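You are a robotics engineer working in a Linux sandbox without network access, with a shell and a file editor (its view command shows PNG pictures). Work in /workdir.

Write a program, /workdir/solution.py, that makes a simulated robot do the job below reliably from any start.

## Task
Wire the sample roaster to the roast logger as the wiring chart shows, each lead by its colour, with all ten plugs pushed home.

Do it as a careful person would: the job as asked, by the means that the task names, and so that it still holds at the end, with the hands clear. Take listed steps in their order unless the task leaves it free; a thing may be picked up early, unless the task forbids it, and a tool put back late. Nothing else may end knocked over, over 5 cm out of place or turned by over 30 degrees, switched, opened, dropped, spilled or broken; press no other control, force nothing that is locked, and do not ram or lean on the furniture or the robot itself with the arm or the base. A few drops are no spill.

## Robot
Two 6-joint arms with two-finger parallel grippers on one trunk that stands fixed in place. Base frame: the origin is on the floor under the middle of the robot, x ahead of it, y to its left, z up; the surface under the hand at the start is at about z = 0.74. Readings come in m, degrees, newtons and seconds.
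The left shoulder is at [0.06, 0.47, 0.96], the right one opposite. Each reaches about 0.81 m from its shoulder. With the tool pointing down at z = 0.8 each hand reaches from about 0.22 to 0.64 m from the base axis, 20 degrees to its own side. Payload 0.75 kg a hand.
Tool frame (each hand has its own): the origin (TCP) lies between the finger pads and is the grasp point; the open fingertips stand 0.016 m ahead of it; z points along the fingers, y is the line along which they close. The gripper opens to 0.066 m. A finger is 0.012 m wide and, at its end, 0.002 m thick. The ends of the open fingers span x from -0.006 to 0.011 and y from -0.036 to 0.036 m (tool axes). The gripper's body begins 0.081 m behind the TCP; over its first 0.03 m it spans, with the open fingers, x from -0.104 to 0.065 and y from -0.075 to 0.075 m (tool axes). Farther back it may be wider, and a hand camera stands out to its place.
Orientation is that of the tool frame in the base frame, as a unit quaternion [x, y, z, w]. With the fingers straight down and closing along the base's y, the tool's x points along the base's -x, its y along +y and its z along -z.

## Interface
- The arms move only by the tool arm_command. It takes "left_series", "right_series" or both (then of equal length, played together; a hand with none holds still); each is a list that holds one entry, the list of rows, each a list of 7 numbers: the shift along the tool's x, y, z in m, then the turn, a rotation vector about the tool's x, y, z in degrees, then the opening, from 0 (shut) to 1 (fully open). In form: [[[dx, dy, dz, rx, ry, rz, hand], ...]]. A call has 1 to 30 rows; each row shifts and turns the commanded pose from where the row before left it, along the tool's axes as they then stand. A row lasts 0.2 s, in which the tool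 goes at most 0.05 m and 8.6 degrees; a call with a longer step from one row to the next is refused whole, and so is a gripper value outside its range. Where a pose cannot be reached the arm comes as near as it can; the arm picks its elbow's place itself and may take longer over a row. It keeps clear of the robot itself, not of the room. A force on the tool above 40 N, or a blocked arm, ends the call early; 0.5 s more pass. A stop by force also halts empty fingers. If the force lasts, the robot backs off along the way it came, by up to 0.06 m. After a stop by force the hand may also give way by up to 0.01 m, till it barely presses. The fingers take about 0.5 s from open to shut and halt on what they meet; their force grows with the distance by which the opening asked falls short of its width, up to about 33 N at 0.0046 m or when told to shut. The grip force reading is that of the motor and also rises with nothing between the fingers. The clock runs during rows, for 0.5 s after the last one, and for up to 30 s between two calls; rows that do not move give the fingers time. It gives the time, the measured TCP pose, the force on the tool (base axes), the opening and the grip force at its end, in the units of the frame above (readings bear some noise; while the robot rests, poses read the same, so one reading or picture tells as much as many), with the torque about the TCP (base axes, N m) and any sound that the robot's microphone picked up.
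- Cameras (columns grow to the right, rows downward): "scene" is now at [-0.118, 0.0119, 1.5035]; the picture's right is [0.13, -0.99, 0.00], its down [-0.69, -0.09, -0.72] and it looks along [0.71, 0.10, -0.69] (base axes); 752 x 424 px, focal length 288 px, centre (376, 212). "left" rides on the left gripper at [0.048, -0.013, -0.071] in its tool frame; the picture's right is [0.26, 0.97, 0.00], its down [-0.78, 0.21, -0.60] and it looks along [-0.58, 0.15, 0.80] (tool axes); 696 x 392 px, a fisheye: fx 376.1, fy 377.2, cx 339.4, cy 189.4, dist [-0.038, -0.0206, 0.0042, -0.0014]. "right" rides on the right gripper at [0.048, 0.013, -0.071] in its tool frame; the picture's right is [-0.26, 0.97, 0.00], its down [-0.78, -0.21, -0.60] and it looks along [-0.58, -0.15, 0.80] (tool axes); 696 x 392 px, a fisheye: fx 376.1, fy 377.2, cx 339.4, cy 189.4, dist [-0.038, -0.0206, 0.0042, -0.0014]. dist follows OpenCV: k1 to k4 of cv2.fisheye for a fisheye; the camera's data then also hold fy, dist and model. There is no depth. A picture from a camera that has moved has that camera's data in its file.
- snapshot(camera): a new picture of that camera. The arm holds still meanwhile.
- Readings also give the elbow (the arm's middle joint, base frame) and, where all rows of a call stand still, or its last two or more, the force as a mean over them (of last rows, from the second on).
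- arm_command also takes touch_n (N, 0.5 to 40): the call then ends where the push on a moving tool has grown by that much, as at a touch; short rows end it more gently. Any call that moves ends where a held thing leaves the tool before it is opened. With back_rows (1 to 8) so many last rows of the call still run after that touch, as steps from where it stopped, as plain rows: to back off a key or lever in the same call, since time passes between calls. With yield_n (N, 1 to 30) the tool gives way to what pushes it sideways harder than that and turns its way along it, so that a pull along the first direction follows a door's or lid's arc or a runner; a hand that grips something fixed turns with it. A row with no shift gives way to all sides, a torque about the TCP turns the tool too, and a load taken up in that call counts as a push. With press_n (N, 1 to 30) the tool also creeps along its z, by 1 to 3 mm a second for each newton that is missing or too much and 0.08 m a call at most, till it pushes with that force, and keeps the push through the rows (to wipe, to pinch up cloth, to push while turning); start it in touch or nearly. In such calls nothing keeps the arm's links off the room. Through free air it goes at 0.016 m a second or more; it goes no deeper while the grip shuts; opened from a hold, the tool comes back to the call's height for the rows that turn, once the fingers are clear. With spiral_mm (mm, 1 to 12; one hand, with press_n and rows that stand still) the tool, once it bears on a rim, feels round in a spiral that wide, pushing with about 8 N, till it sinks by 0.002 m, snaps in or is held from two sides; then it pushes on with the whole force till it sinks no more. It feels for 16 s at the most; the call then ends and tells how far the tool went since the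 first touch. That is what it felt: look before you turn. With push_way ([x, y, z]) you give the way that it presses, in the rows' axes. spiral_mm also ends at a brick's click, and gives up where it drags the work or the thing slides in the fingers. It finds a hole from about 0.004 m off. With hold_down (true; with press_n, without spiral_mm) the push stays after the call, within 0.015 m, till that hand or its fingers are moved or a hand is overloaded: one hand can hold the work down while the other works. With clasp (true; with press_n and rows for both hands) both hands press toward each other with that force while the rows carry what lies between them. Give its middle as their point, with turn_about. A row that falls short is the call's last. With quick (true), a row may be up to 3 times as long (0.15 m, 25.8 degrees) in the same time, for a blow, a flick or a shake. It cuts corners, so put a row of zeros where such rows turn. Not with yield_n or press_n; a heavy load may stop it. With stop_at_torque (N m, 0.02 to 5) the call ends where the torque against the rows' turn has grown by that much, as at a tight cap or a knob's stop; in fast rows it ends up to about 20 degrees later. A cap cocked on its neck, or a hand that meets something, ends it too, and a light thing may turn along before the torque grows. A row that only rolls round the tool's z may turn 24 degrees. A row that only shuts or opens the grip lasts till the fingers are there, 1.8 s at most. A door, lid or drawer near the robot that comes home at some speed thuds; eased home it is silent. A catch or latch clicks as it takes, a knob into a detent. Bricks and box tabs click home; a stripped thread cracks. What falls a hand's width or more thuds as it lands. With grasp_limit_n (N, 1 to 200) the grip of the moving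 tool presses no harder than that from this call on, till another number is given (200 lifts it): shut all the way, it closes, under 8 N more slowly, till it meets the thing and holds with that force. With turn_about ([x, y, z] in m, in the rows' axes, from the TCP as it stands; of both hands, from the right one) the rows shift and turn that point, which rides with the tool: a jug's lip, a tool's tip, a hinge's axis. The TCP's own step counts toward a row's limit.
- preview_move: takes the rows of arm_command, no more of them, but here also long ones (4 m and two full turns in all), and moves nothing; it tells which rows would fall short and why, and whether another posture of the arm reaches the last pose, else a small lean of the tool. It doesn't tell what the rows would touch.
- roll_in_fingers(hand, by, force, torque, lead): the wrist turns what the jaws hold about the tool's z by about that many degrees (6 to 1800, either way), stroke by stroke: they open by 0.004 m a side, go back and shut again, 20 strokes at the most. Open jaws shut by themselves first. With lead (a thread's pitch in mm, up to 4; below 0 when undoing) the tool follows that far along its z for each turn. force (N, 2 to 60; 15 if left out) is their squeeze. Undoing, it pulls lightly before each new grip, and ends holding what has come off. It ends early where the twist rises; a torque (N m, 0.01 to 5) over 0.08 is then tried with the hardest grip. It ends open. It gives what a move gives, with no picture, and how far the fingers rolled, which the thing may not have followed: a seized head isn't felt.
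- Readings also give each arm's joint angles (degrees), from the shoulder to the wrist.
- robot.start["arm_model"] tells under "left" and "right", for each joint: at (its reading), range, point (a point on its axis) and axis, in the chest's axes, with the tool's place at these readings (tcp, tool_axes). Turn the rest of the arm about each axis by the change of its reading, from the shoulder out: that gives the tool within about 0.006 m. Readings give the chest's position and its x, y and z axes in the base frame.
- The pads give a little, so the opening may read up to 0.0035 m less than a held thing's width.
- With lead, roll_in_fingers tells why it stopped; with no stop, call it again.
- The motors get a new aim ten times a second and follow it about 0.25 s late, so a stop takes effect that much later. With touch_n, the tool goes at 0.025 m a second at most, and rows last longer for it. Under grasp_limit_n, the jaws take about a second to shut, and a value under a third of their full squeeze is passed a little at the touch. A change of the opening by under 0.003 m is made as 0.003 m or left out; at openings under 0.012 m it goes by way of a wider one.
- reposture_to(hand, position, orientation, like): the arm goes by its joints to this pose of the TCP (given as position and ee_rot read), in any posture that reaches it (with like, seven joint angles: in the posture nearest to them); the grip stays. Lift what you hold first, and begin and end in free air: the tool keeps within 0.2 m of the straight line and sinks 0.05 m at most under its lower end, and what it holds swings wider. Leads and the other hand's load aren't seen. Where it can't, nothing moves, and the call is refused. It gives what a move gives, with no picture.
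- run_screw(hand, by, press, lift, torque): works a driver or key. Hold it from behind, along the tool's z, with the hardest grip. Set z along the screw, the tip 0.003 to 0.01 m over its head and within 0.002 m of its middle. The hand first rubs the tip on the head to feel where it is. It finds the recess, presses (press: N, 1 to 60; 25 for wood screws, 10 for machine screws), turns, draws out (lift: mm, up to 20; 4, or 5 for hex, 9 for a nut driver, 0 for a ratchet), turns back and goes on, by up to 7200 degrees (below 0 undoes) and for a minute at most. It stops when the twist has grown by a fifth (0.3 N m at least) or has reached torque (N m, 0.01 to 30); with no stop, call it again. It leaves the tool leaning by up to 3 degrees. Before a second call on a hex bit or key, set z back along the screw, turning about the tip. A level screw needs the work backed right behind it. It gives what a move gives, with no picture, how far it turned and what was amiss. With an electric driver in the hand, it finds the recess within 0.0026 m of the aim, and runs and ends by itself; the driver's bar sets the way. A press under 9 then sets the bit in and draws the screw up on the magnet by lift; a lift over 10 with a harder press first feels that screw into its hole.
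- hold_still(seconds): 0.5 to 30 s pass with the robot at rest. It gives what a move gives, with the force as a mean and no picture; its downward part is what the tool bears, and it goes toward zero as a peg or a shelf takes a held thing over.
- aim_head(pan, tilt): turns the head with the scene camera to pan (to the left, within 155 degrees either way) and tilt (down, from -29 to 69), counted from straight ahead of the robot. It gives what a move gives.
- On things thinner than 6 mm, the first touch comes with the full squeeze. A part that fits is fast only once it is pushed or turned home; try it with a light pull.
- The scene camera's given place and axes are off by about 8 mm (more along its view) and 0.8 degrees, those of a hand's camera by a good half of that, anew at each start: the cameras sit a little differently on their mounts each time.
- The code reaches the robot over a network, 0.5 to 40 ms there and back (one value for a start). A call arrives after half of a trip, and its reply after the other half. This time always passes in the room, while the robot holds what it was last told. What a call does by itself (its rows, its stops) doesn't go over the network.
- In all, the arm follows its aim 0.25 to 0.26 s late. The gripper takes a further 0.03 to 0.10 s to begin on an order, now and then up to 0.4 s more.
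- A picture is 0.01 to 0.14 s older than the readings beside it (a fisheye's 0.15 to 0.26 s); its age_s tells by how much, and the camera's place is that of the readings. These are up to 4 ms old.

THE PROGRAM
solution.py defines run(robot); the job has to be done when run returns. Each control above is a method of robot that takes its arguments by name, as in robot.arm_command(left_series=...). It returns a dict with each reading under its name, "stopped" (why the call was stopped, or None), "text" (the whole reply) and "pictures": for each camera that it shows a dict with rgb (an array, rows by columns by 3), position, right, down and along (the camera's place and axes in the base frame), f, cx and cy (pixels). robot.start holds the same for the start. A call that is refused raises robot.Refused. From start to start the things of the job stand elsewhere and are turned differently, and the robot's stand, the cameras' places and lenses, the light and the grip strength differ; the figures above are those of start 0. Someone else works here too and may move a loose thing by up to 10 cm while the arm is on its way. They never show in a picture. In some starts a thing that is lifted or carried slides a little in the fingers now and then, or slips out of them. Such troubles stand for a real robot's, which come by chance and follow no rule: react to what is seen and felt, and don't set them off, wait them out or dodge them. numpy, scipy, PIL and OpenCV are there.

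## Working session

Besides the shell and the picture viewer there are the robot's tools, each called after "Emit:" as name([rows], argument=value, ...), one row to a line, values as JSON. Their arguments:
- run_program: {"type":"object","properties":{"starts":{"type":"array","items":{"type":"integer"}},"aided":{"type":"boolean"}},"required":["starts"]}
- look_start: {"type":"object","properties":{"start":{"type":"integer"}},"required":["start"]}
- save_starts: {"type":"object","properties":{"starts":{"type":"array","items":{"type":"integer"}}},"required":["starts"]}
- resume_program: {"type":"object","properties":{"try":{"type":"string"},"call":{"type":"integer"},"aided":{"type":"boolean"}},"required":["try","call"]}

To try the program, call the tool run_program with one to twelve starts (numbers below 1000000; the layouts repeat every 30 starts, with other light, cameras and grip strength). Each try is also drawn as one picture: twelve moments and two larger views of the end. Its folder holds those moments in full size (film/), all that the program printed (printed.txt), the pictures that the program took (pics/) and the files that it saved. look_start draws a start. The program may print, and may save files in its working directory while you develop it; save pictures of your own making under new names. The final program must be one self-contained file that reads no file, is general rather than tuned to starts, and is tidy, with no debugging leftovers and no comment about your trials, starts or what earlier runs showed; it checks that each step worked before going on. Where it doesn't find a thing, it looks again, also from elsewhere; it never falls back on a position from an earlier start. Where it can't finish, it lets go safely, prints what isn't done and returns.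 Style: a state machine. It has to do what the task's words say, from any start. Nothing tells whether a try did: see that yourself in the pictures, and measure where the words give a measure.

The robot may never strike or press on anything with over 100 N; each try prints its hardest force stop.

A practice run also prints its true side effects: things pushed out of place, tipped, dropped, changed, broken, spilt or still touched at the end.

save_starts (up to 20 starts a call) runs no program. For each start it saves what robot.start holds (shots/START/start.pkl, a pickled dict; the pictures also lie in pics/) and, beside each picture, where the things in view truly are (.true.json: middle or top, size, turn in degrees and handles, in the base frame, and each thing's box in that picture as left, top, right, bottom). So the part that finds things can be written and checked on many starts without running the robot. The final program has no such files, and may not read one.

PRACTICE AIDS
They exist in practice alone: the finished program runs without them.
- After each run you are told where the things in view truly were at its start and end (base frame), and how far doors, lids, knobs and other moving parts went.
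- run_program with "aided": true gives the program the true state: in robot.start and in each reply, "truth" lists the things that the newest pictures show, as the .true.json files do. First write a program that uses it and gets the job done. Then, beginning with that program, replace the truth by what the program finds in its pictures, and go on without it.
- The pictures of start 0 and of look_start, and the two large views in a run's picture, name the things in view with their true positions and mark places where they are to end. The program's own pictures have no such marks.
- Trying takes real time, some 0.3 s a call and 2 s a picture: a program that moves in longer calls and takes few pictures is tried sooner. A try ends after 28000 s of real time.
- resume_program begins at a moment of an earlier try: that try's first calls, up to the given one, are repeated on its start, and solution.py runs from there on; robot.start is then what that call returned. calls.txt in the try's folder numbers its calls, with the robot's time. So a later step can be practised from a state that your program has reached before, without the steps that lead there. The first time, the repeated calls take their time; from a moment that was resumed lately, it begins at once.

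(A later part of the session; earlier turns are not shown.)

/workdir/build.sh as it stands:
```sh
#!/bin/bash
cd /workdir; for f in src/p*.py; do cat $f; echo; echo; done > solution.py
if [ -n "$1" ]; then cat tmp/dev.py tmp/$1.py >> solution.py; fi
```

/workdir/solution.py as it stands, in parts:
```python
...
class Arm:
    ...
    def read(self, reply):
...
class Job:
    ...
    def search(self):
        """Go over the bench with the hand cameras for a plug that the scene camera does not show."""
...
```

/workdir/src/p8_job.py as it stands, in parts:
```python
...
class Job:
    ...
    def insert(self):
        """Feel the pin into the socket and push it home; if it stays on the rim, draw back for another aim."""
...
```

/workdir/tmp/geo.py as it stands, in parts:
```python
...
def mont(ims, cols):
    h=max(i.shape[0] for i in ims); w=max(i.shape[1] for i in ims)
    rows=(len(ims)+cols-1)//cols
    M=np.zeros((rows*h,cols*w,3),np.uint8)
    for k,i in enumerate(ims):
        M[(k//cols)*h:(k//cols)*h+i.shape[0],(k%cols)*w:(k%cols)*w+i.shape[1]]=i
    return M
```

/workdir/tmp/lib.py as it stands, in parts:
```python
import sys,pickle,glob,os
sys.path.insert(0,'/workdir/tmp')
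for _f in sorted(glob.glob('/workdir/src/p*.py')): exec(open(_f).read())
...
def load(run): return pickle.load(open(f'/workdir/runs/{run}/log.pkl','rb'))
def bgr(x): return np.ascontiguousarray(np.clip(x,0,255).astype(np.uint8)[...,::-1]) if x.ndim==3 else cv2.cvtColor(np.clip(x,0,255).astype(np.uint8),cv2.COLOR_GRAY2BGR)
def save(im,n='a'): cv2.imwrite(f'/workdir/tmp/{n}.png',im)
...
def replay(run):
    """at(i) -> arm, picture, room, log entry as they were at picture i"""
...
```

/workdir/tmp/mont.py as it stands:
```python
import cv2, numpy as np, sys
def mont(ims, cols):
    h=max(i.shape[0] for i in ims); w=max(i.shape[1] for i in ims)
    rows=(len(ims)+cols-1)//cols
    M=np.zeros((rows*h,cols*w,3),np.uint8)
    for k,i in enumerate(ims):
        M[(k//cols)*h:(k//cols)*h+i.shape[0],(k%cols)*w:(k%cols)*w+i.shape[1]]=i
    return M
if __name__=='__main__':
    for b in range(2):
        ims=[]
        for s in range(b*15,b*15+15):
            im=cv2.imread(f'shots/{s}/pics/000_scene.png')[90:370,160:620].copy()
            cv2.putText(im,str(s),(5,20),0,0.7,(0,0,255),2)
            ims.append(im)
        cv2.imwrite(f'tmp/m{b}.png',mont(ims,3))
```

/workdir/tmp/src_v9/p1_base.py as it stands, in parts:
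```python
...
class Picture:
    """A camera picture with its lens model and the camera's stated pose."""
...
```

Emit:
run_program(starts=[1022,1023,1024,1025,1026,1027,1028,1029,1031,1032,1033,1034])

```text
start 1022: the program ran to its end; ended at 966 s after 770 calls; force stops 1, the hardest at 40 N; side effects: none; picture: runs/053_start1022/film.png
truly, at the start (base frame, m): yellow lead middle [0.273, -0.021, 0.743]; yellow plug middle [0.305, 0.28, 0.747], turned -6.0 degrees; yellow plug middle [0.241, -0.322, 0.747], turned -6.0 degrees; green lead middle [0.502, 0.044, 0.743]; green plug middle [0.499, 0.347, 0.747], turned 1.0 degrees; green plug middle [0.506, -0.259, 0.747], turned 1.0 degrees; white lead middle [0.433, 0.133, 0.744]; white plug middle [0.377, 0.429, 0.747], turned 9.0 degrees; white plug middle [0.48, -0.163, 0.747], turned 6.0 degrees; blue lead middle [0.236, 0.067, 0.743]; blue plug middle [0.232, 0.368, 0.747], turned 1.0 degrees; blue plug middle [0.229, -0.234, 0.747], turned -4.0 degrees; red lead middle [0.455, 0.066, 0.744]; red plug middle [0.419, 0.352, 0.747], turned 29.0 degrees; red plug middle [0.461, -0.229, 0.747], turned 15.0 degrees
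truly, at the end (base frame, m): yellow lead middle [0.392, 0.114, 0.761]; yellow plug middle [0.524, 0.295, 0.785], turned -90.0 degrees; yellow plug middle [0.524, -0.065, 0.785], turned 90.0 degrees; green lead middle [0.396, 0.08, 0.756]; green plug middle [0.524, 0.245, 0.785], turned -90.0 degrees; green plug middle [0.524, -0.115, 0.785], turned 90.0 degrees; white lead middle [0.378, 0.115, 0.756]; white plug middle [0.524, 0.195, 0.785], turned -90.0 degrees; white plug middle [0.524, -0.015, 0.785], turned 90.0 degrees; blue lead middle [0.392, -0.027, 0.761]; blue plug middle [0.522, 0.145, 0.785], turned -89.0 degrees; blue plug middle [0.522, -0.215, 0.785], turned 90.0 degrees; red lead middle [0.379, -0.051, 0.757]; red plug middle [0.522, 0.095, 0.785], turned -90.0 degrees; red plug middle [0.522, -0.165, 0.785], turned 90.0 degrees; new ring burr middle [0.376, -0.55, 0.751], turned -90.0 degrees
All ten plugs are home.
{'pecks': 11, 'snaps': 10, 'relays': 0, 'troubles': 0, 'again': 3}

start 1023: the program ran to its end; ended at 863 s after 680 calls; force stops 0; side effects: none; picture: runs/053_start1023/film.png
truly, at the start (base frame, m): yellow lead middle [0.393, -0.002, 0.743]; yellow plug middle [0.331, 0.289, 0.747], turned 13.0 degrees; yellow plug middle [0.469, -0.29, 0.747], turned 3.0 degrees; green lead middle [0.473, 0.105, 0.743]; green plug middle [0.437, 0.405, 0.747], turned 5.0 degrees; green plug middle [0.52, -0.195, 0.747], turned 12.0 degrees; white lead middle [0.434, -0.002, 0.743]; white plug middle [0.476, 0.298, 0.747], turned -7.0 degrees; white plug middle [0.395, -0.302, 0.747], turned -7.0 degrees; blue lead middle [0.265, 0.077, 0.743]; blue plug middle [0.289, 0.377, 0.747], turned -5.0 degrees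; blue plug middle [0.24, -0.222, 0.747], turned -5.0 degrees; red lead middle [0.463, 0.01, 0.744]; red plug middle [0.391, 0.302, 0.747], turned 13.0 degrees; red plug middle [0.529, -0.282, 0.747], turned 17.0 degrees
truly, at the end (base frame, m): yellow lead middle [0.394, 0.16, 0.758]; yellow plug middle [0.524, 0.345, 0.785], turned -90.0 degrees; yellow plug middle [0.524, -0.015, 0.785], turned 91.0 degrees; green lead middle [0.405, 0.139, 0.755]; green plug middle [0.524, 0.295, 0.785], turned -90.0 degrees; green plug middle [0.524, -0.065, 0.785], turned 90.0 degrees; white lead middle [0.404, 0.09, 0.758]; white plug middle [0.524, 0.245, 0.785], turned -90.0 degrees; white plug middle [0.524, 0.035, 0.785], turned 91.0 degrees; blue lead middle [0.391, 0.023, 0.761]; blue plug middle [0.522, 0.195, 0.785], turned -90.0 degrees; blue plug middle [0.522, -0.165, 0.785], turned 89.0 degrees; red lead middle [0.381, -0.006, 0.756]; red plug middle [0.522, 0.145, 0.785], turned -90.0 degrees; red plug middle [0.522, -0.115, 0.785], turned 90.0 degrees; new ring burr middle [0.376, -0.5, 0.751], turned -90.0 degrees
share_out: the left hand did not find the sockets of the logger
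All ten plugs are home.
{'pecks': 10, 'snaps': 10, 'relays': 0, 'troubles': 1, 'again': 1}

start 1024: the program ran to its end; ended at 936 s after 730 calls; force stops 1, the hardest at 40 N; side effects: none; picture: runs/053_start1024/film.png
truly, at the start (base frame, m): yellow lead middle [0.356, 0.159, 0.743]; yellow plug middle [0.337, 0.461, 0.747], turned 3.0 degrees; yellow plug middle [0.374, -0.144, 0.747], turned 3.0 degrees; green lead middle [0.402, 0.004, 0.743]; green plug middle [0.44, 0.304, 0.747], turned -7.0 degrees; green plug middle [0.364, -0.297, 0.747], turned -7.0 degrees; white lead middle [0.315, -0.036, 0.743]; white plug middle [0.31, 0.265, 0.747], turned 9.0 degrees; white plug middle [0.295, -0.338, 0.747], turned -5.0 degrees; blue lead middle [0.25, 0.125, 0.743]; blue plug middle [0.239, 0.425, 0.747], turned 2.0 degrees; blue plug middle [0.262, -0.176, 0.747], turned 2.0 degrees; red lead middle [0.488, 0.037, 0.743]; red plug middle [0.499, 0.338, 0.747], turned -2.0 degrees; red plug middle [0.477, -0.263, 0.747], turned -2.0 degrees
truly, at the end (base frame, m): yellow lead middle [0.394, 0.167, 0.758]; yellow plug middle [0.524, 0.345, 0.785], turned -90.0 degrees; yellow plug middle [0.524, -0.015, 0.785], turned 90.0 degrees; green lead middle [0.394, 0.108, 0.758]; green plug middle [0.524, 0.295, 0.785], turned -90.0 degrees; green plug middle [0.524, -0.065, 0.785], turned 90.0 degrees; white lead middle [0.377, 0.113, 0.759]; white plug middle [0.524, 0.245, 0.785], turned -90.0 degrees; white plug middle [0.524, 0.035, 0.785], turned 90.0 degrees; blue lead middle [0.391, 0.019, 0.762]; blue plug middle [0.522, 0.195, 0.785], turned -90.0 degrees; blue plug middle [0.522, -0.165, 0.785], turned 90.0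 degrees; red lead middle [0.393, 0.017, 0.756]; red plug middle [0.522, 0.145, 0.785], turned -90.0 degrees; red plug middle [0.522, -0.115, 0.785], turned 90.0 degrees; new ring burr middle [0.376, -0.5, 0.751], turned -90.0 degrees
All ten plugs are home.
{'pecks': 11, 'snaps': 10, 'relays': 1, 'troubles': 0, 'again': 0}

start 1025: the program ran to its end; ended at 835 s after 654 calls; force stops 0; side effects: none; picture: runs/053_start1025/film.png
truly, at the start (base frame, m): yellow lead middle [0.339, -0.041, 0.743]; yellow plug middle [0.316, 0.261, 0.747], turned 4.0 degrees; yellow plug middle [0.361, -0.343, 0.747], turned 4.0 degrees; green lead middle [0.442, -0.069, 0.743]; green plug middle [0.422, 0.234, 0.747], turned 4.0 degrees; green plug middle [0.462, -0.371, 0.747], turned 4.0 degrees; white lead middle [0.389, -0.041, 0.743]; white plug middle [0.375, 0.262, 0.747], turned 3.0 degrees; white plug middle [0.403, -0.344, 0.747], turned 3.0 degrees; blue lead middle [0.294, 0.108, 0.743]; blue plug middle [0.257, 0.406, 0.747], turned 7.0 degrees; blue plug middle [0.331, -0.191, 0.747], turned 7.0 degrees; red lead middle [0.486, 0.114, 0.743]; red plug middle [0.484, 0.415, 0.747], turned 0.0 degrees; red plug middle [0.488, -0.187, 0.747], turned 0.0 degrees
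truly, at the end (base frame, m): yellow lead middle [0.394, 0.102, 0.759]; yellow plug middle [0.524, 0.295, 0.785], turned -90.0 degrees; yellow plug middle [0.524, -0.065, 0.785], turned 90.0 degrees; green lead middle [0.394, 0.059, 0.757]; green plug middle [0.524, 0.245, 0.785], turned -90.0 degrees; green plug middle [0.524, -0.115, 0.785], turned 90.0 degrees; white lead middle [0.396, 0.046, 0.757]; white plug middle [0.524, 0.195, 0.785], turned -90.0 degrees; white plug middle [0.524, -0.015, 0.785], turned 90.0 degrees; blue lead middle [0.393, -0.019, 0.76]; blue plug middle [0.522, 0.145, 0.785], turned -90.0 degrees; blue plug middle [0.522, -0.215, 0.785], turned 90.0 degrees; red lead middle [0.395, 0.005, 0.76]; red plug middle [0.522, 0.095, 0.785], turned -90.0 degrees; red plug middle [0.522, -0.165, 0.785], turned 90.0 degrees; new ring burr middle [0.376, -0.55, 0.751], turned -90.0 degrees
All ten plugs are home.
{'pecks': 10, 'snaps': 10, 'relays': 0, 'troubles': 0, 'again': 0}

start 1026: the program ran to its end; ended at 891 s after 678 calls; force stops 0; side effects: none; picture: runs/053_start1026/film.png
truly, at the start (base frame, m): yellow lead middle [0.332, 0.131, 0.743]; yellow plug middle [0.322, 0.433, 0.747], turned -1.0 degrees; yellow plug middle [0.304, -0.164, 0.747], turned -25.0 degrees; green lead middle [0.487, 0.101, 0.743]; green plug middle [0.524, 0.399, 0.747], turned -6.0 degrees; green plug middle [0.457, -0.197, 0.747], turned -2.0 degrees; white lead middle [0.335, -0.074, 0.744]; white plug middle [0.335, 0.226, 0.747], turned 11.0 degrees; white plug middle [0.325, -0.376, 0.747], turned -2.0 degrees; blue lead middle [0.246, -0.073, 0.743]; blue plug middle [0.231, 0.228, 0.747], turned 3.0 degrees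; blue plug middle [0.262, -0.373, 0.747], turned 3.0 degrees; red lead middle [0.499, -0.059, 0.744]; red plug middle [0.474, 0.24, 0.747], turned -2.0 degrees; red plug middle [0.511, -0.358, 0.747], turned 3.0 degrees
truly, at the end (base frame, m): yellow lead middle [0.392, 0.115, 0.758]; yellow plug middle [0.524, 0.295, 0.785], turned -90.0 degrees; yellow plug middle [0.524, -0.065, 0.785], turned 90.0 degrees; green lead middle [0.397, 0.083, 0.756]; green plug middle [0.524, 0.245, 0.785], turned -90.0 degrees; green plug middle [0.524, -0.115, 0.785], turned 90.0 degrees; white lead middle [0.384, 0.057, 0.758]; white plug middle [0.524, 0.195, 0.785], turned -90.0 degrees; white plug middle [0.524, -0.015, 0.785], turned 91.0 degrees; blue lead middle [0.391, -0.031, 0.759]; blue plug middle [0.522, 0.145, 0.785], turned -90.0 degrees; blue plug middle [0.522, -0.215, 0.785], turned 90.0 degrees; red lead middle [0.43, -0.049, 0.756]; red plug middle [0.522, 0.095, 0.785], turned -90.0 degrees; red plug middle [0.522, -0.165, 0.785], turned 90.0 degrees; new ring burr middle [0.376, -0.55, 0.751], turned -90.0 degrees
All ten plugs are home.
{'pecks': 10, 'snaps': 10, 'relays': 0, 'troubles': 0, 'again': 1}

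start 1027: the program ran to its end; ended at 905 s after 702 calls; force stops 0; side effects: none; picture: runs/053_start1027/film.png
truly, at the start (base frame, m): yellow lead middle [0.263, -0.084, 0.744]; yellow plug middle [0.294, 0.214, 0.747], turned -6.0 degrees; yellow plug middle [0.24, -0.374, 0.747], turned 17.0 degrees; green lead middle [0.491, 0.071, 0.743]; green plug middle [0.484, 0.373, 0.747], turned 3.0 degrees; green plug middle [0.508, -0.229, 0.747], turned 3.0 degrees; white lead middle [0.355, 0.079, 0.743]; white plug middle [0.356, 0.382, 0.747], turned 0.0 degrees; white plug middle [0.354, -0.224, 0.747], turned 0.0 degrees; blue lead middle [0.263, -0.035, 0.743]; blue plug middle [0.236, 0.264, 0.747], turned 6.0 degrees; blue plug middle [0.288, -0.331, 0.747], turned -4.0 degrees; red lead middle [0.497, 0.086, 0.743]; red plug middle [0.527, 0.385, 0.747], turned -7.0 degrees; red plug middle [0.468, -0.211, 0.747], turned -1.0 degrees
truly, at the end (base frame, m): yellow lead middle [0.392, 0.113, 0.76]; yellow plug middle [0.524, 0.295, 0.785], turned -90.0 degrees; yellow plug middle [0.524, -0.065, 0.785], turned 90.0 degrees; green lead middle [0.397, 0.076, 0.757]; green plug middle [0.524, 0.245, 0.785], turned -90.0 degrees; white lead middle [0.377, 0.075, 0.757]; white plug middle [0.524, 0.195, 0.785], turned -90.0 degrees; white plug middle [0.524, -0.015, 0.785], turned 90.0 degrees; blue lead middle [0.392, -0.031, 0.76]; blue plug middle [0.522, 0.145, 0.785], turned -90.0 degrees; blue plug middle [0.522, -0.215, 0.785], turned 90.0 degrees; red lead middle [0.398, 0.013, 0.758]; red plug middle [0.522, 0.095, 0.785], turned -90.0 degrees; red plug middle [0.522, -0.165, 0.785], turned 90.0 degrees; new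 ring burr middle [0.376, -0.55, 0.751], turned -90.0 degrees; new cone burr middle [0.376, -0.63, 0.751], turned -90.0 degrees
All ten plugs are home.
{'pecks': 10, 'snaps': 10, 'relays': 0, 'troubles': 0, 'again': 1}

start 1028: the program ran to its end; ended at 930 s after 743 calls; force stops 0; side effects: none; picture: runs/053_start1028/film.png
truly, at the start (base frame, m): yellow lead middle [0.311, 0.002, 0.743]; yellow plug middle [0.303, 0.298, 0.747], turned -7.0 degrees; yellow plug middle [0.323, -0.294, 0.747], turned -7.0 degrees; green lead middle [0.474, 0.117, 0.743]; green plug middle [0.48, 0.418, 0.747], turned -5.0 degrees; green plug middle [0.475, -0.183, 0.747], turned -9.0 degrees; white lead middle [0.449, -0.058, 0.744]; white plug middle [0.507, 0.239, 0.747], turned -15.0 degrees; white plug middle [0.42, -0.36, 0.747], turned -3.0 degrees; blue lead middle [0.346, 0.163, 0.744]; blue plug middle [0.396, 0.457, 0.747], turned -10.0 degrees; blue plug middle [0.272, -0.128, 0.747], turned -11.0 degrees; red lead middle [0.439, -0.029, 0.743]; red plug middle [0.423, 0.27, 0.747], turned 3.0 degrees; red plug middle [0.46, -0.327, 0.747], turned 2.0 degrees
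truly, at the end (base frame, m): yellow lead middle [0.395, 0.098, 0.761]; yellow plug middle [0.524, 0.295, 0.785], turned -90.0 degrees; yellow plug middle [0.524, -0.065, 0.785], turned 90.0 degrees; green lead middle [0.397, 0.069, 0.756]; green plug middle [0.524, 0.245, 0.785], turned -90.0 degrees; green plug middle [0.524, -0.115, 0.785], turned 90.0 degrees; white lead middle [0.413, 0.034, 0.759]; white plug middle [0.524, 0.195, 0.785], turned -90.0 degrees; white plug middle [0.524, -0.015, 0.785], turned 91.0 degrees; blue lead middle [0.393, -0.026, 0.76]; blue plug middle [0.522, 0.145, 0.785], turned -90.0 degrees; blue plug middle [0.522, -0.215, 0.785], turned 90.0 degrees; red lead middle [0.379, -0.033, 0.756]; red plug middle [0.522, 0.095, 0.785], turned -90.0 degrees; red plug middle [0.522, -0.165, 0.785], turned 90.0 degrees; new ring burr middle [0.376, -0.55, 0.751], turned -90.0 degrees
grasp: the fingers shut on nothing
All ten plugs are home.
{'pecks': 10, 'snaps': 10, 'relays': 0, 'troubles': 1, 'again': 2}

start 1029: the program ran to its end; ended at 886 s after 706 calls; force stops 1, the hardest at 40 N; side effects: none; picture: runs/053_start1029/film.png
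truly, at the start (base frame, m): yellow lead middle [0.398, 0.161, 0.743]; yellow plug middle [0.368, 0.462, 0.747], turned 6.0 degrees; yellow plug middle [0.428, -0.14, 0.747], turned 6.0 degrees; green lead middle [0.481, -0.073, 0.743]; green plug middle [0.443, 0.225, 0.747], turned 13.0 degrees; green plug middle [0.5, -0.373, 0.747], turned 5.0 degrees; white lead middle [0.29, -0.026, 0.743]; white plug middle [0.28, 0.277, 0.747], turned 2.0 degrees; white plug middle [0.3, -0.329, 0.747], turned 2.0 degrees; blue lead middle [0.389, -0.045, 0.743]; blue plug middle [0.373, 0.256, 0.747], turned 4.0 degrees; blue plug middle [0.41, -0.345, 0.747], turned 4.0 degrees; red lead middle [0.446, 0.053, 0.743]; red plug middle [0.499, 0.348, 0.747], turned -8.0 degrees; red plug middle [0.382, -0.241, 0.747], turned -11.0 degrees
truly, at the end (base frame, m): yellow lead middle [0.393, 0.118, 0.757]; yellow plug middle [0.524, 0.295, 0.785], turned -90.0 degrees; yellow plug middle [0.524, -0.065, 0.785], turned 90.0 degrees; green lead middle [0.414, 0.047, 0.756]; green plug middle [0.524, 0.245, 0.785], turned -90.0 degrees; green plug middle [0.524, -0.115, 0.785], turned 91.0 degrees; white lead middle [0.373, 0.095, 0.758]; white plug middle [0.524, 0.195, 0.785], turned -90.0 degrees; white plug middle [0.524, -0.015, 0.785], turned 91.0 degrees; blue lead middle [0.392, -0.033, 0.758]; blue plug middle [0.522, 0.145, 0.785], turned -90.0 degrees; blue plug middle [0.522, -0.215, 0.785], turned 89.0 degrees; red lead middle [0.452, 0.005, 0.757]; red plug middle [0.522, 0.095, 0.785], turned -89.0 degrees; red plug middle [0.522, -0.165, 0.785], turned 177.0 degrees; new ring burr middle [0.376, -0.55, 0.751], turned -90.0 degrees
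All ten plugs are home.
{'pecks': 10, 'snaps': 10, 'relays': 0, 'troubles': 0, 'again': 2}

start 1031: the program ran to its end; ended at 987 s after 757 calls; force stops 0; side effects: none; picture: runs/053_start1031/film.png
truly, at the start (base frame, m): yellow lead middle [0.431, 0.04, 0.743]; yellow plug middle [0.437, 0.342, 0.747], turned 3.0 degrees; yellow plug middle [0.396, -0.261, 0.747], turned -8.0 degrees; green lead middle [0.474, 0.125, 0.743]; green plug middle [0.493, 0.427, 0.747], turned -4.0 degrees; green plug middle [0.455, -0.178, 0.747], turned -4.0 degrees; white lead middle [0.316, 0.135, 0.743]; white plug middle [0.324, 0.438, 0.747], turned -2.0 degrees; white plug middle [0.308, -0.168, 0.747], turned -2.0 degrees; blue lead middle [0.341, 0.212, 0.743]; blue plug middle [0.348, 0.512, 0.747], turned -2.0 degrees; blue plug middle [0.332, -0.089, 0.747], turned -2.0 degrees; red lead middle [0.417, 0.224, 0.743]; red plug middle [0.426, 0.523, 0.747], turned -1.0 degrees; red plug middle [0.379, -0.073, 0.747], turned -15.0 degrees
truly, at the end (base frame, m): yellow lead middle [0.393, 0.209, 0.758]; yellow plug middle [0.524, 0.395, 0.785], turned -90.0 degrees; yellow plug middle [0.524, 0.035, 0.785], turned 90.0 degrees; green lead middle [0.396, 0.152, 0.756]; green plug middle [0.524, 0.345, 0.785], turned -90.0 degrees; green plug middle [0.524, -0.015, 0.785], turned 91.0 degrees; white lead middle [0.375, 0.175, 0.759]; white plug middle [0.524, 0.295, 0.785], turned -90.0 degrees; white plug middle [0.524, 0.085, 0.785], turned 90.0 degrees; blue lead middle [0.392, 0.076, 0.762]; blue plug middle [0.522, 0.245, 0.785], turned -90.0 degrees; blue plug middle [0.522, -0.115, 0.785], turned 90.0 degrees; red lead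 middle [0.38, 0.058, 0.757]; red plug middle [0.522, 0.195, 0.785], turned -90.0 degrees; red plug middle [0.522, -0.065, 0.785], turned 90.0 degrees; new ring burr middle [0.376, -0.45, 0.751], turned -90.0 degrees
grasp: something is in the way of the fingers
All ten plugs are home.
{'pecks': 10, 'snaps': 10, 'relays': 2, 'troubles': 1, 'again': 1}

start 1032: the program ran to its end; ended at 934 s after 729 calls; force stops 0; side effects: none; picture: runs/053_start1032/film.png
truly, at the start (base frame, m): yellow lead middle [0.299, -0.052, 0.743]; yellow plug middle [0.233, 0.243, 0.747], turned 17.0 degrees; yellow plug middle [0.36, -0.35, 0.747], turned 11.0 degrees; green lead middle [0.501, -0.009, 0.744]; green plug middle [0.511, 0.292, 0.747], turned -2.0 degrees; green plug middle [0.478, -0.311, 0.747], turned -1.0 degrees; white lead middle [0.416, 0.112, 0.743]; white plug middle [0.416, 0.415, 0.747], turned 0.0 degrees; white plug middle [0.417, -0.191, 0.747], turned 0.0 degrees; blue lead middle [0.264, 0.022, 0.743]; blue plug middle [0.245, 0.322, 0.747], turned 7.0 degrees; blue plug middle [0.283, -0.278, 0.747], turned 4.0 degrees; red lead middle [0.484, -0.09, 0.743]; red plug middle [0.465, 0.209, 0.747], turned 2.0 degrees; red plug middle [0.502, -0.39, 0.747], turned 1.0 degrees
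truly, at the end (base frame, m): yellow lead middle [0.392, 0.115, 0.76]; yellow plug middle [0.524, 0.295, 0.785], turned -90.0 degrees; yellow plug middle [0.524, -0.065, 0.785], turned 90.0 degrees; green lead middle [0.396, 0.077, 0.756]; green plug middle [0.524, 0.245, 0.785], turned -90.0 degrees; green plug middle [0.524, -0.115, 0.785], turned 89.0 degrees; white lead middle [0.382, 0.06, 0.758]; white plug middle [0.524, 0.195, 0.785], turned -90.0 degrees; white plug middle [0.524, -0.015, 0.785], turned 91.0 degrees; blue lead middle [0.391, -0.03, 0.761]; blue plug middle [0.522, 0.145, 0.785], turned -90.0 degrees; blue plug middle [0.522, -0.215, 0.785], turned 90.0 degrees; red lead middle [0.383, -0.059, 0.757]; red plug middle [0.522, 0.095, 0.785], turned -90.0 degrees; red plug middle [0.522, -0.165, 0.785], turned 90.0 degrees; new ring burr middle [0.376, -0.55, 0.751], turned -90.0 degrees
grasp: something is in the way of the fingers
All ten plugs are home.
{'pecks': 10, 'snaps': 10, 'relays': 1, 'troubles': 1, 'again': 1}

start 1033: the program ran to its end; ended at 924 s after 740 calls; force stops 1, the hardest at 40 N; side effects: none; picture: runs/053_start1033/film.png
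truly, at the start (base frame, m): yellow lead middle [0.302, -0.051, 0.743]; yellow plug middle [0.281, 0.252, 0.747], turned 4.0 degrees; yellow plug middle [0.323, -0.353, 0.747], turned 4.0 degrees; green lead middle [0.499, 0.127, 0.743]; green plug middle [0.547, 0.426, 0.747], turned -9.0 degrees; green plug middle [0.449, -0.171, 0.747], turned -12.0 degrees; white lead middle [0.462, -0.076, 0.743]; white plug middle [0.457, 0.227, 0.747], turned 1.0 degrees; white plug middle [0.464, -0.379, 0.747], turned 1.0 degrees; blue lead middle [0.279, 0.074, 0.744]; blue plug middle [0.329, 0.358, 0.747], turned -4.0 degrees; blue plug middle [0.271, -0.2, 0.747], turned 30.0 degrees; red lead middle [0.372, -0.035, 0.743]; red plug middle [0.333, 0.264, 0.747], turned 7.0 degrees; red plug middle [0.411, -0.333, 0.747], turned 7.0 degrees
truly, at the end (base frame, m): yellow lead middle [0.392, 0.115, 0.759]; yellow plug middle [0.524, 0.295, 0.785], turned -90.0 degrees; yellow plug middle [0.524, -0.065, 0.785], turned 90.0 degrees; green lead middle [0.453, 0.031, 0.759]; green plug middle [0.524, 0.245, 0.785], turned -90.0 degrees; green plug middle [0.524, -0.115, 0.785], turned 90.0 degrees; white lead middle [0.415, 0.054, 0.756]; white plug middle [0.524, 0.195, 0.785], turned -90.0 degrees; white plug middle [0.524, -0.015, 0.785], turned 90.0 degrees; blue lead middle [0.392, -0.03, 0.76]; blue plug middle [0.522, 0.145, 0.785], turned -90.0 degrees; blue plug middle [0.522, -0.215, 0.785], turned 90.0 degrees; red lead middle [0.379, -0.047, 0.756]; red plug middle [0.522, 0.095, 0.785], turned -90.0 degrees; red plug middle [0.522, -0.165, 0.785], turned 91.0 degrees; new ring burr middle [0.376, -0.55, 0.751], turned -90.0 degrees
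All ten plugs are home.
{'pecks': 11, 'snaps': 10, 'relays': 0, 'troubles': 0, 'again': 2}

start 1034: the program ran to its end; ended at 985 s after 747 calls; force stops 0; side effects: none; picture: runs/053_start1034/film.png
truly, at the start (base frame, m): yellow lead middle [0.406, 0.046, 0.744]; yellow plug middle [0.374, 0.347, 0.747], turned -1.0 degrees; yellow plug middle [0.446, -0.253, 0.747], turned 7.0 degrees; green lead middle [0.457, 0.133, 0.743]; green plug middle [0.458, 0.418, 0.747], turned 27.0 degrees; green plug middle [0.472, -0.153, 0.747], turned 22.0 degrees; white lead middle [0.443, 0.22, 0.744]; white plug middle [0.416, 0.521, 0.747], turned 5.0 degrees; white plug middle [0.471, -0.082, 0.747], turned 6.0 degrees; blue lead middle [0.343, 0.23, 0.743]; blue plug middle [0.317, 0.529, 0.747], turned 5.0 degrees; blue plug middle [0.369, -0.07, 0.747], turned 5.0 degrees; red lead middle [0.38, 0.107, 0.743]; red plug middle [0.392, 0.405, 0.747], turned 7.0 degrees; red plug middle [0.344, -0.192, 0.747], turned -8.0 degrees
truly, at the end (base frame, m): yellow lead middle [0.393, 0.214, 0.757]; yellow plug middle [0.524, 0.395, 0.785], turned -90.0 degrees; yellow plug middle [0.524, 0.035, 0.785], turned 89.0 degrees; green lead middle [0.449, 0.142, 0.756]; green plug middle [0.524, 0.345, 0.785], turned -90.0 degrees; green plug middle [0.524, -0.015, 0.785], turned 90.0 degrees; white lead middle [0.424, 0.212, 0.759]; white plug middle [0.524, 0.295, 0.785], turned -90.0 degrees; white plug middle [0.524, 0.085, 0.785], turned 90.0 degrees; blue lead middle [0.392, 0.07, 0.759]; blue plug middle [0.522, 0.245, 0.785], turned -90.0 degrees; blue plug middle [0.522, -0.115, 0.785], turned 90.0 degrees; red lead middle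 [0.42, 0.046, 0.758]; red plug middle [0.522, 0.195, 0.785], turned -90.0 degrees; red plug middle [0.522, -0.065, 0.785], turned 90.0 degrees; new ring burr middle [0.376, -0.45, 0.751], turned -90.0 degrees
All ten plugs are home.
{'pecks': 10, 'snaps': 10, 'relays': 0, 'troubles': 0, 'again': 2}
```

```bash
cd /workdir && grep -A2 "check the green plug for socket 3 of the logger" runs/053_start1027/notes.txt | cut -c1-120; head -16 runs/053_start1023/notes.txt | cut -c1-170; python3 - <<'E'
import sys; sys.path.insert(0,'/workdir/tmp')
from lib import *
L=load('053_start1023')['log']
K=[i for i,l in enumerate(L) if l['state']=='share_out']; print(K)
ims=[cv2.resize(bgr(Picture(L[i]['pic']).rgb),None,fx=.75,fy=.75)[::-1,::-1].copy() for i in K[:5]]
D,at,E=replay('053_start1027'); i=[i for i,l in enumerate(D['log']) if l['state']=='check' and l['end'][:2]==('green','logger')][-1]
ims.append(cv2.resize(bgr(Picture(D['log'][i]['pic']).rgb),None,fx=.75,fy=.75)[::-1,::-1].copy())
save(mont(ims,2))
E
```

```text
515 check the green plug for socket 3 of the logger
     sight_front [526.3 -99.6 782.3] #67 0.98
     sight_seated [-14.5   0.1  -0.1] [-1.3  0.5 -0.8] #67 0.99 0.96 0.99 0.95 0.85 0.55
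--
673 check the green plug for socket 3 of the logger
     sight_front [526.3 -99.6 782.8] #89 1.00
     sight_seated [-14.    0.1  -0.2] [-2.2  0.4 -1.1] #89 1.00 1.00 1.00 1.00 0.60 0.63
--
695 check the green plug for socket 3 of the logger
     sight_front [526.  -99.7 782.7] #99 1.00
     sight_seated [-14.1   0.1  -0.1] [-2.4  0.7 -1.1] #99 0.91 0.91 0.92 0.94 0.60 0.59
0 find_devices 
4 calibrate 
     measure left roaster [5, 4, 5, 5, 4, 5, 3] rms 0.24 [535.2 245.6 782.5] -0.1 [-0.1  0.4 -0.1 -0.   0.1  2.3] #7 1.00 1.00 1.00 1.00 1.00 0.60
     measure right logger [5, 4, 5, 4, 4, 4, 3] rms 0.10 [542.7 -77.7 782.5] -1.1 [ 0.1  0.4  0.2 -4.3 -0.1 -1.2] #14 1.00 1.00 1.00 1.00 0.94 1.00
34 read_chart 
     pair_off [0, 1, 2, 3, 4] [83. 91. 86. 94. 93.] [25. 38. 25. 31. 30.] #19
     pair_off [1, 2, 0, 4, 3] [98. 97. 97. 97. 95.] [ 9.  9. 17. 19. 11.] #19
     pair_off [0, 1, 2, 3, 4] [90. 97. 95. 99. 96.] [44. 27. 24. 49. 44.] #19
46 share_out 
  TROUBLE the left hand did not find the sockets of the logger w0.0659 #19
47 recover 
47 survey 
    -> the red plug for socket 5 of the roaster [396. 296. 747.] [  0.   0. 100.]
48 locate the red plug for socket 5 of the roaster
     seek_plug [389.9 301.4 746.6] [ -0.8   1.9 103.1] #21 1.00 0.96 0.45 0.45 0.44 0.44
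    grip left False 32 0 0.025 0.0 0.0 0
[]
```

View /workdir/tmp/a.png

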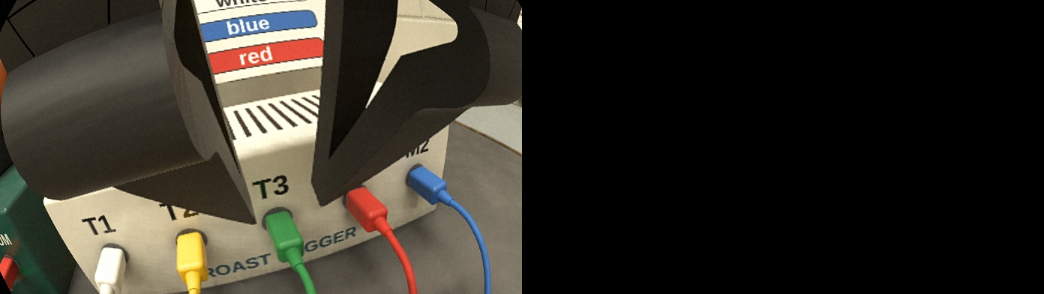

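```bash
cd /workdir && ./build.sh && python3 - <<'E'
s=open('solution.py').read().rstrip('\n')+'\n'
open('solution.py','w').write(s)
import ast,re
t=ast.parse(s)
print(len(s.split('\n')),'long:',[i+1 for i,l in enumerate(s.split('\n')) if len(l)>120])
names=[n.name for n in ast.walk(t) if isinstance(n,(ast.FunctionDef,ast.ClassDef))]+[x.id for n in t.body if isinstance(n,ast.Assign) for x in n.targets if isinstance(x,ast.Name)]
print('used once:',[n for n in set(names) if len(re.findall(r'\b'+n+r'\b',s))<2])
print([l for l in s.split('\n') if re.search(r'open\(|pickle|truth|imwrite|\bsay\(|TODO|trial|start \d',l)])
print([l.strip() for l in s.split('\n') if 'print(' in l])
E
python3 -m pyflakes solution.py 2>&1 | head; cp -r src tmp/src_v10; cp solution.py tmp/solution_v10.py; diff tmp/solution_v9.py solution.py
```

```text
1695 long: []
used once: ['__call__', '__str__', '__matmul__']
[]
['print(f"{state.__name__}: {trouble}")', 'print(f"Not done: {\', \'.join(left)}." if left else "All ten plugs are home.")', 'print(f"read_chart: {trouble}")', 'print(f"recover: {trouble}")']
python3.13: No module named pyflakes
958a959,961
> # How a held plug may have slid, along its pin and upward (mm), and tipped (degrees); the least change first.
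> SLIDES = sorted(itertools.product((0, -8, 8), (0, -5, 5, -10, 10), (0, -18, 18)),
>                 key=lambda slide: np.linalg.norm(np.multiply(slide, (1, 1, 0.5))))
1024,1034c1027,1046
<     """The held plug's frame in the hand's, near where it was or where it may have slid to; or None."""
<     fields, covers, best = plug_fields(picture, arm.light, colour), finger_covers(arm, picture)[:1], (0.6, None)
<     for pitch, along, down, shown in itertools.product((0, -18, 18), (0, -6, 6), (0, 4), fields):
<         guess = squared(arm.held) @ Pose(turn([0, pitch * DEG, 0]), [along * MM, 0, -down * MM])
<         held, share = fit_plug(picture, arm.eye_in_hand, shown, guess, (3, 0.7, 3, 2, 8, 1.5), covers,
<                                (14, 8, 4, 2, 2))
<         if share > best[0]:
<             best = (share, held)
<         if share > 0.85:
<             break
<     return best[1]
---
>     """The held plug's frame in the hand's, near where it was or where it may have slid to; or None.
> 
>     An outline that is found only in part tells little of distance and pitch, so then the plug is taken to have
>     stayed much as it was, unless another fit is better by more the farther off it lies.
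>     """
>     def worth(fit):
>         distance, angle = was.gap(fit[0])
>         return fit[1] - min(0.02 * distance / MM + 0.008 * angle / DEG, 0.3)
> 
>     fields, covers = plug_fields(picture, arm.light, colour), finger_covers(arm, picture)[:1]
>     eye, was, fits = arm.eye_in_hand, squared(arm.held), []
>     for (along, up, pitch), shown in itertools.product(SLIDES, fields):
>         guess = was @ Pose(turn([0, pitch * DEG, 0]), [along * MM, 0, up * MM])
>         fits.append(fit_plug(picture, eye, shown, guess, (3, 0.7, 3, 2, 8, 1.5), covers, (14, 8, 4, 2, 2)))
>         if fits[-1][1] > 0.92:
>             return fits[-1][0]
>     for shown in fields:
>         stayed, share = fit_plug(picture, eye, shown, was, (1, 0.5, 1, 1, 1.5, 1), covers, (8, 4, 2, 2))
>         fits.append((stayed, share + 0.1))
>     return max((fit for fit in fits if fit[1] > 0.6), key=worth, default=[None])[0]
1218a1231,1235
> def holds_well(arm):
>     """Whether the plug lies flat on the pads and has not slid out toward their edge, so that it can be pushed."""
>     return holds_squarely(arm) and abs(arm.held.p[0]) < 8 * MM
> 
> 
1535,1537c1552,1553
<         picture = arm.look()
<         still_lies = self.grip.back and sight_plug(arm, picture, self.end.colour, plug)[0]
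<         if still_lies or arm.width < width - PLUG_WIDTH / 2:
---
>         still_lies = self.grip.back and sight_plug(arm, arm.look(), self.end.colour, plug)[0]
>         if still_lies or not holds_plug(arm) or arm.width < width - PLUG_WIDTH / 2:
1540c1556,1557
<         self.check_hold(picture)
---
>         if holds_squarely(arm):
>             arm.held = squared(arm.held)
1564c1581
<         return self.line_up
---
>         return self.line_up if holds_well(arm) else self.set_down
1594c1611
<         return self.line_up if self.aims else self.set_down
---
>         return self.line_up if self.aims and holds_well(arm) else self.set_down
```

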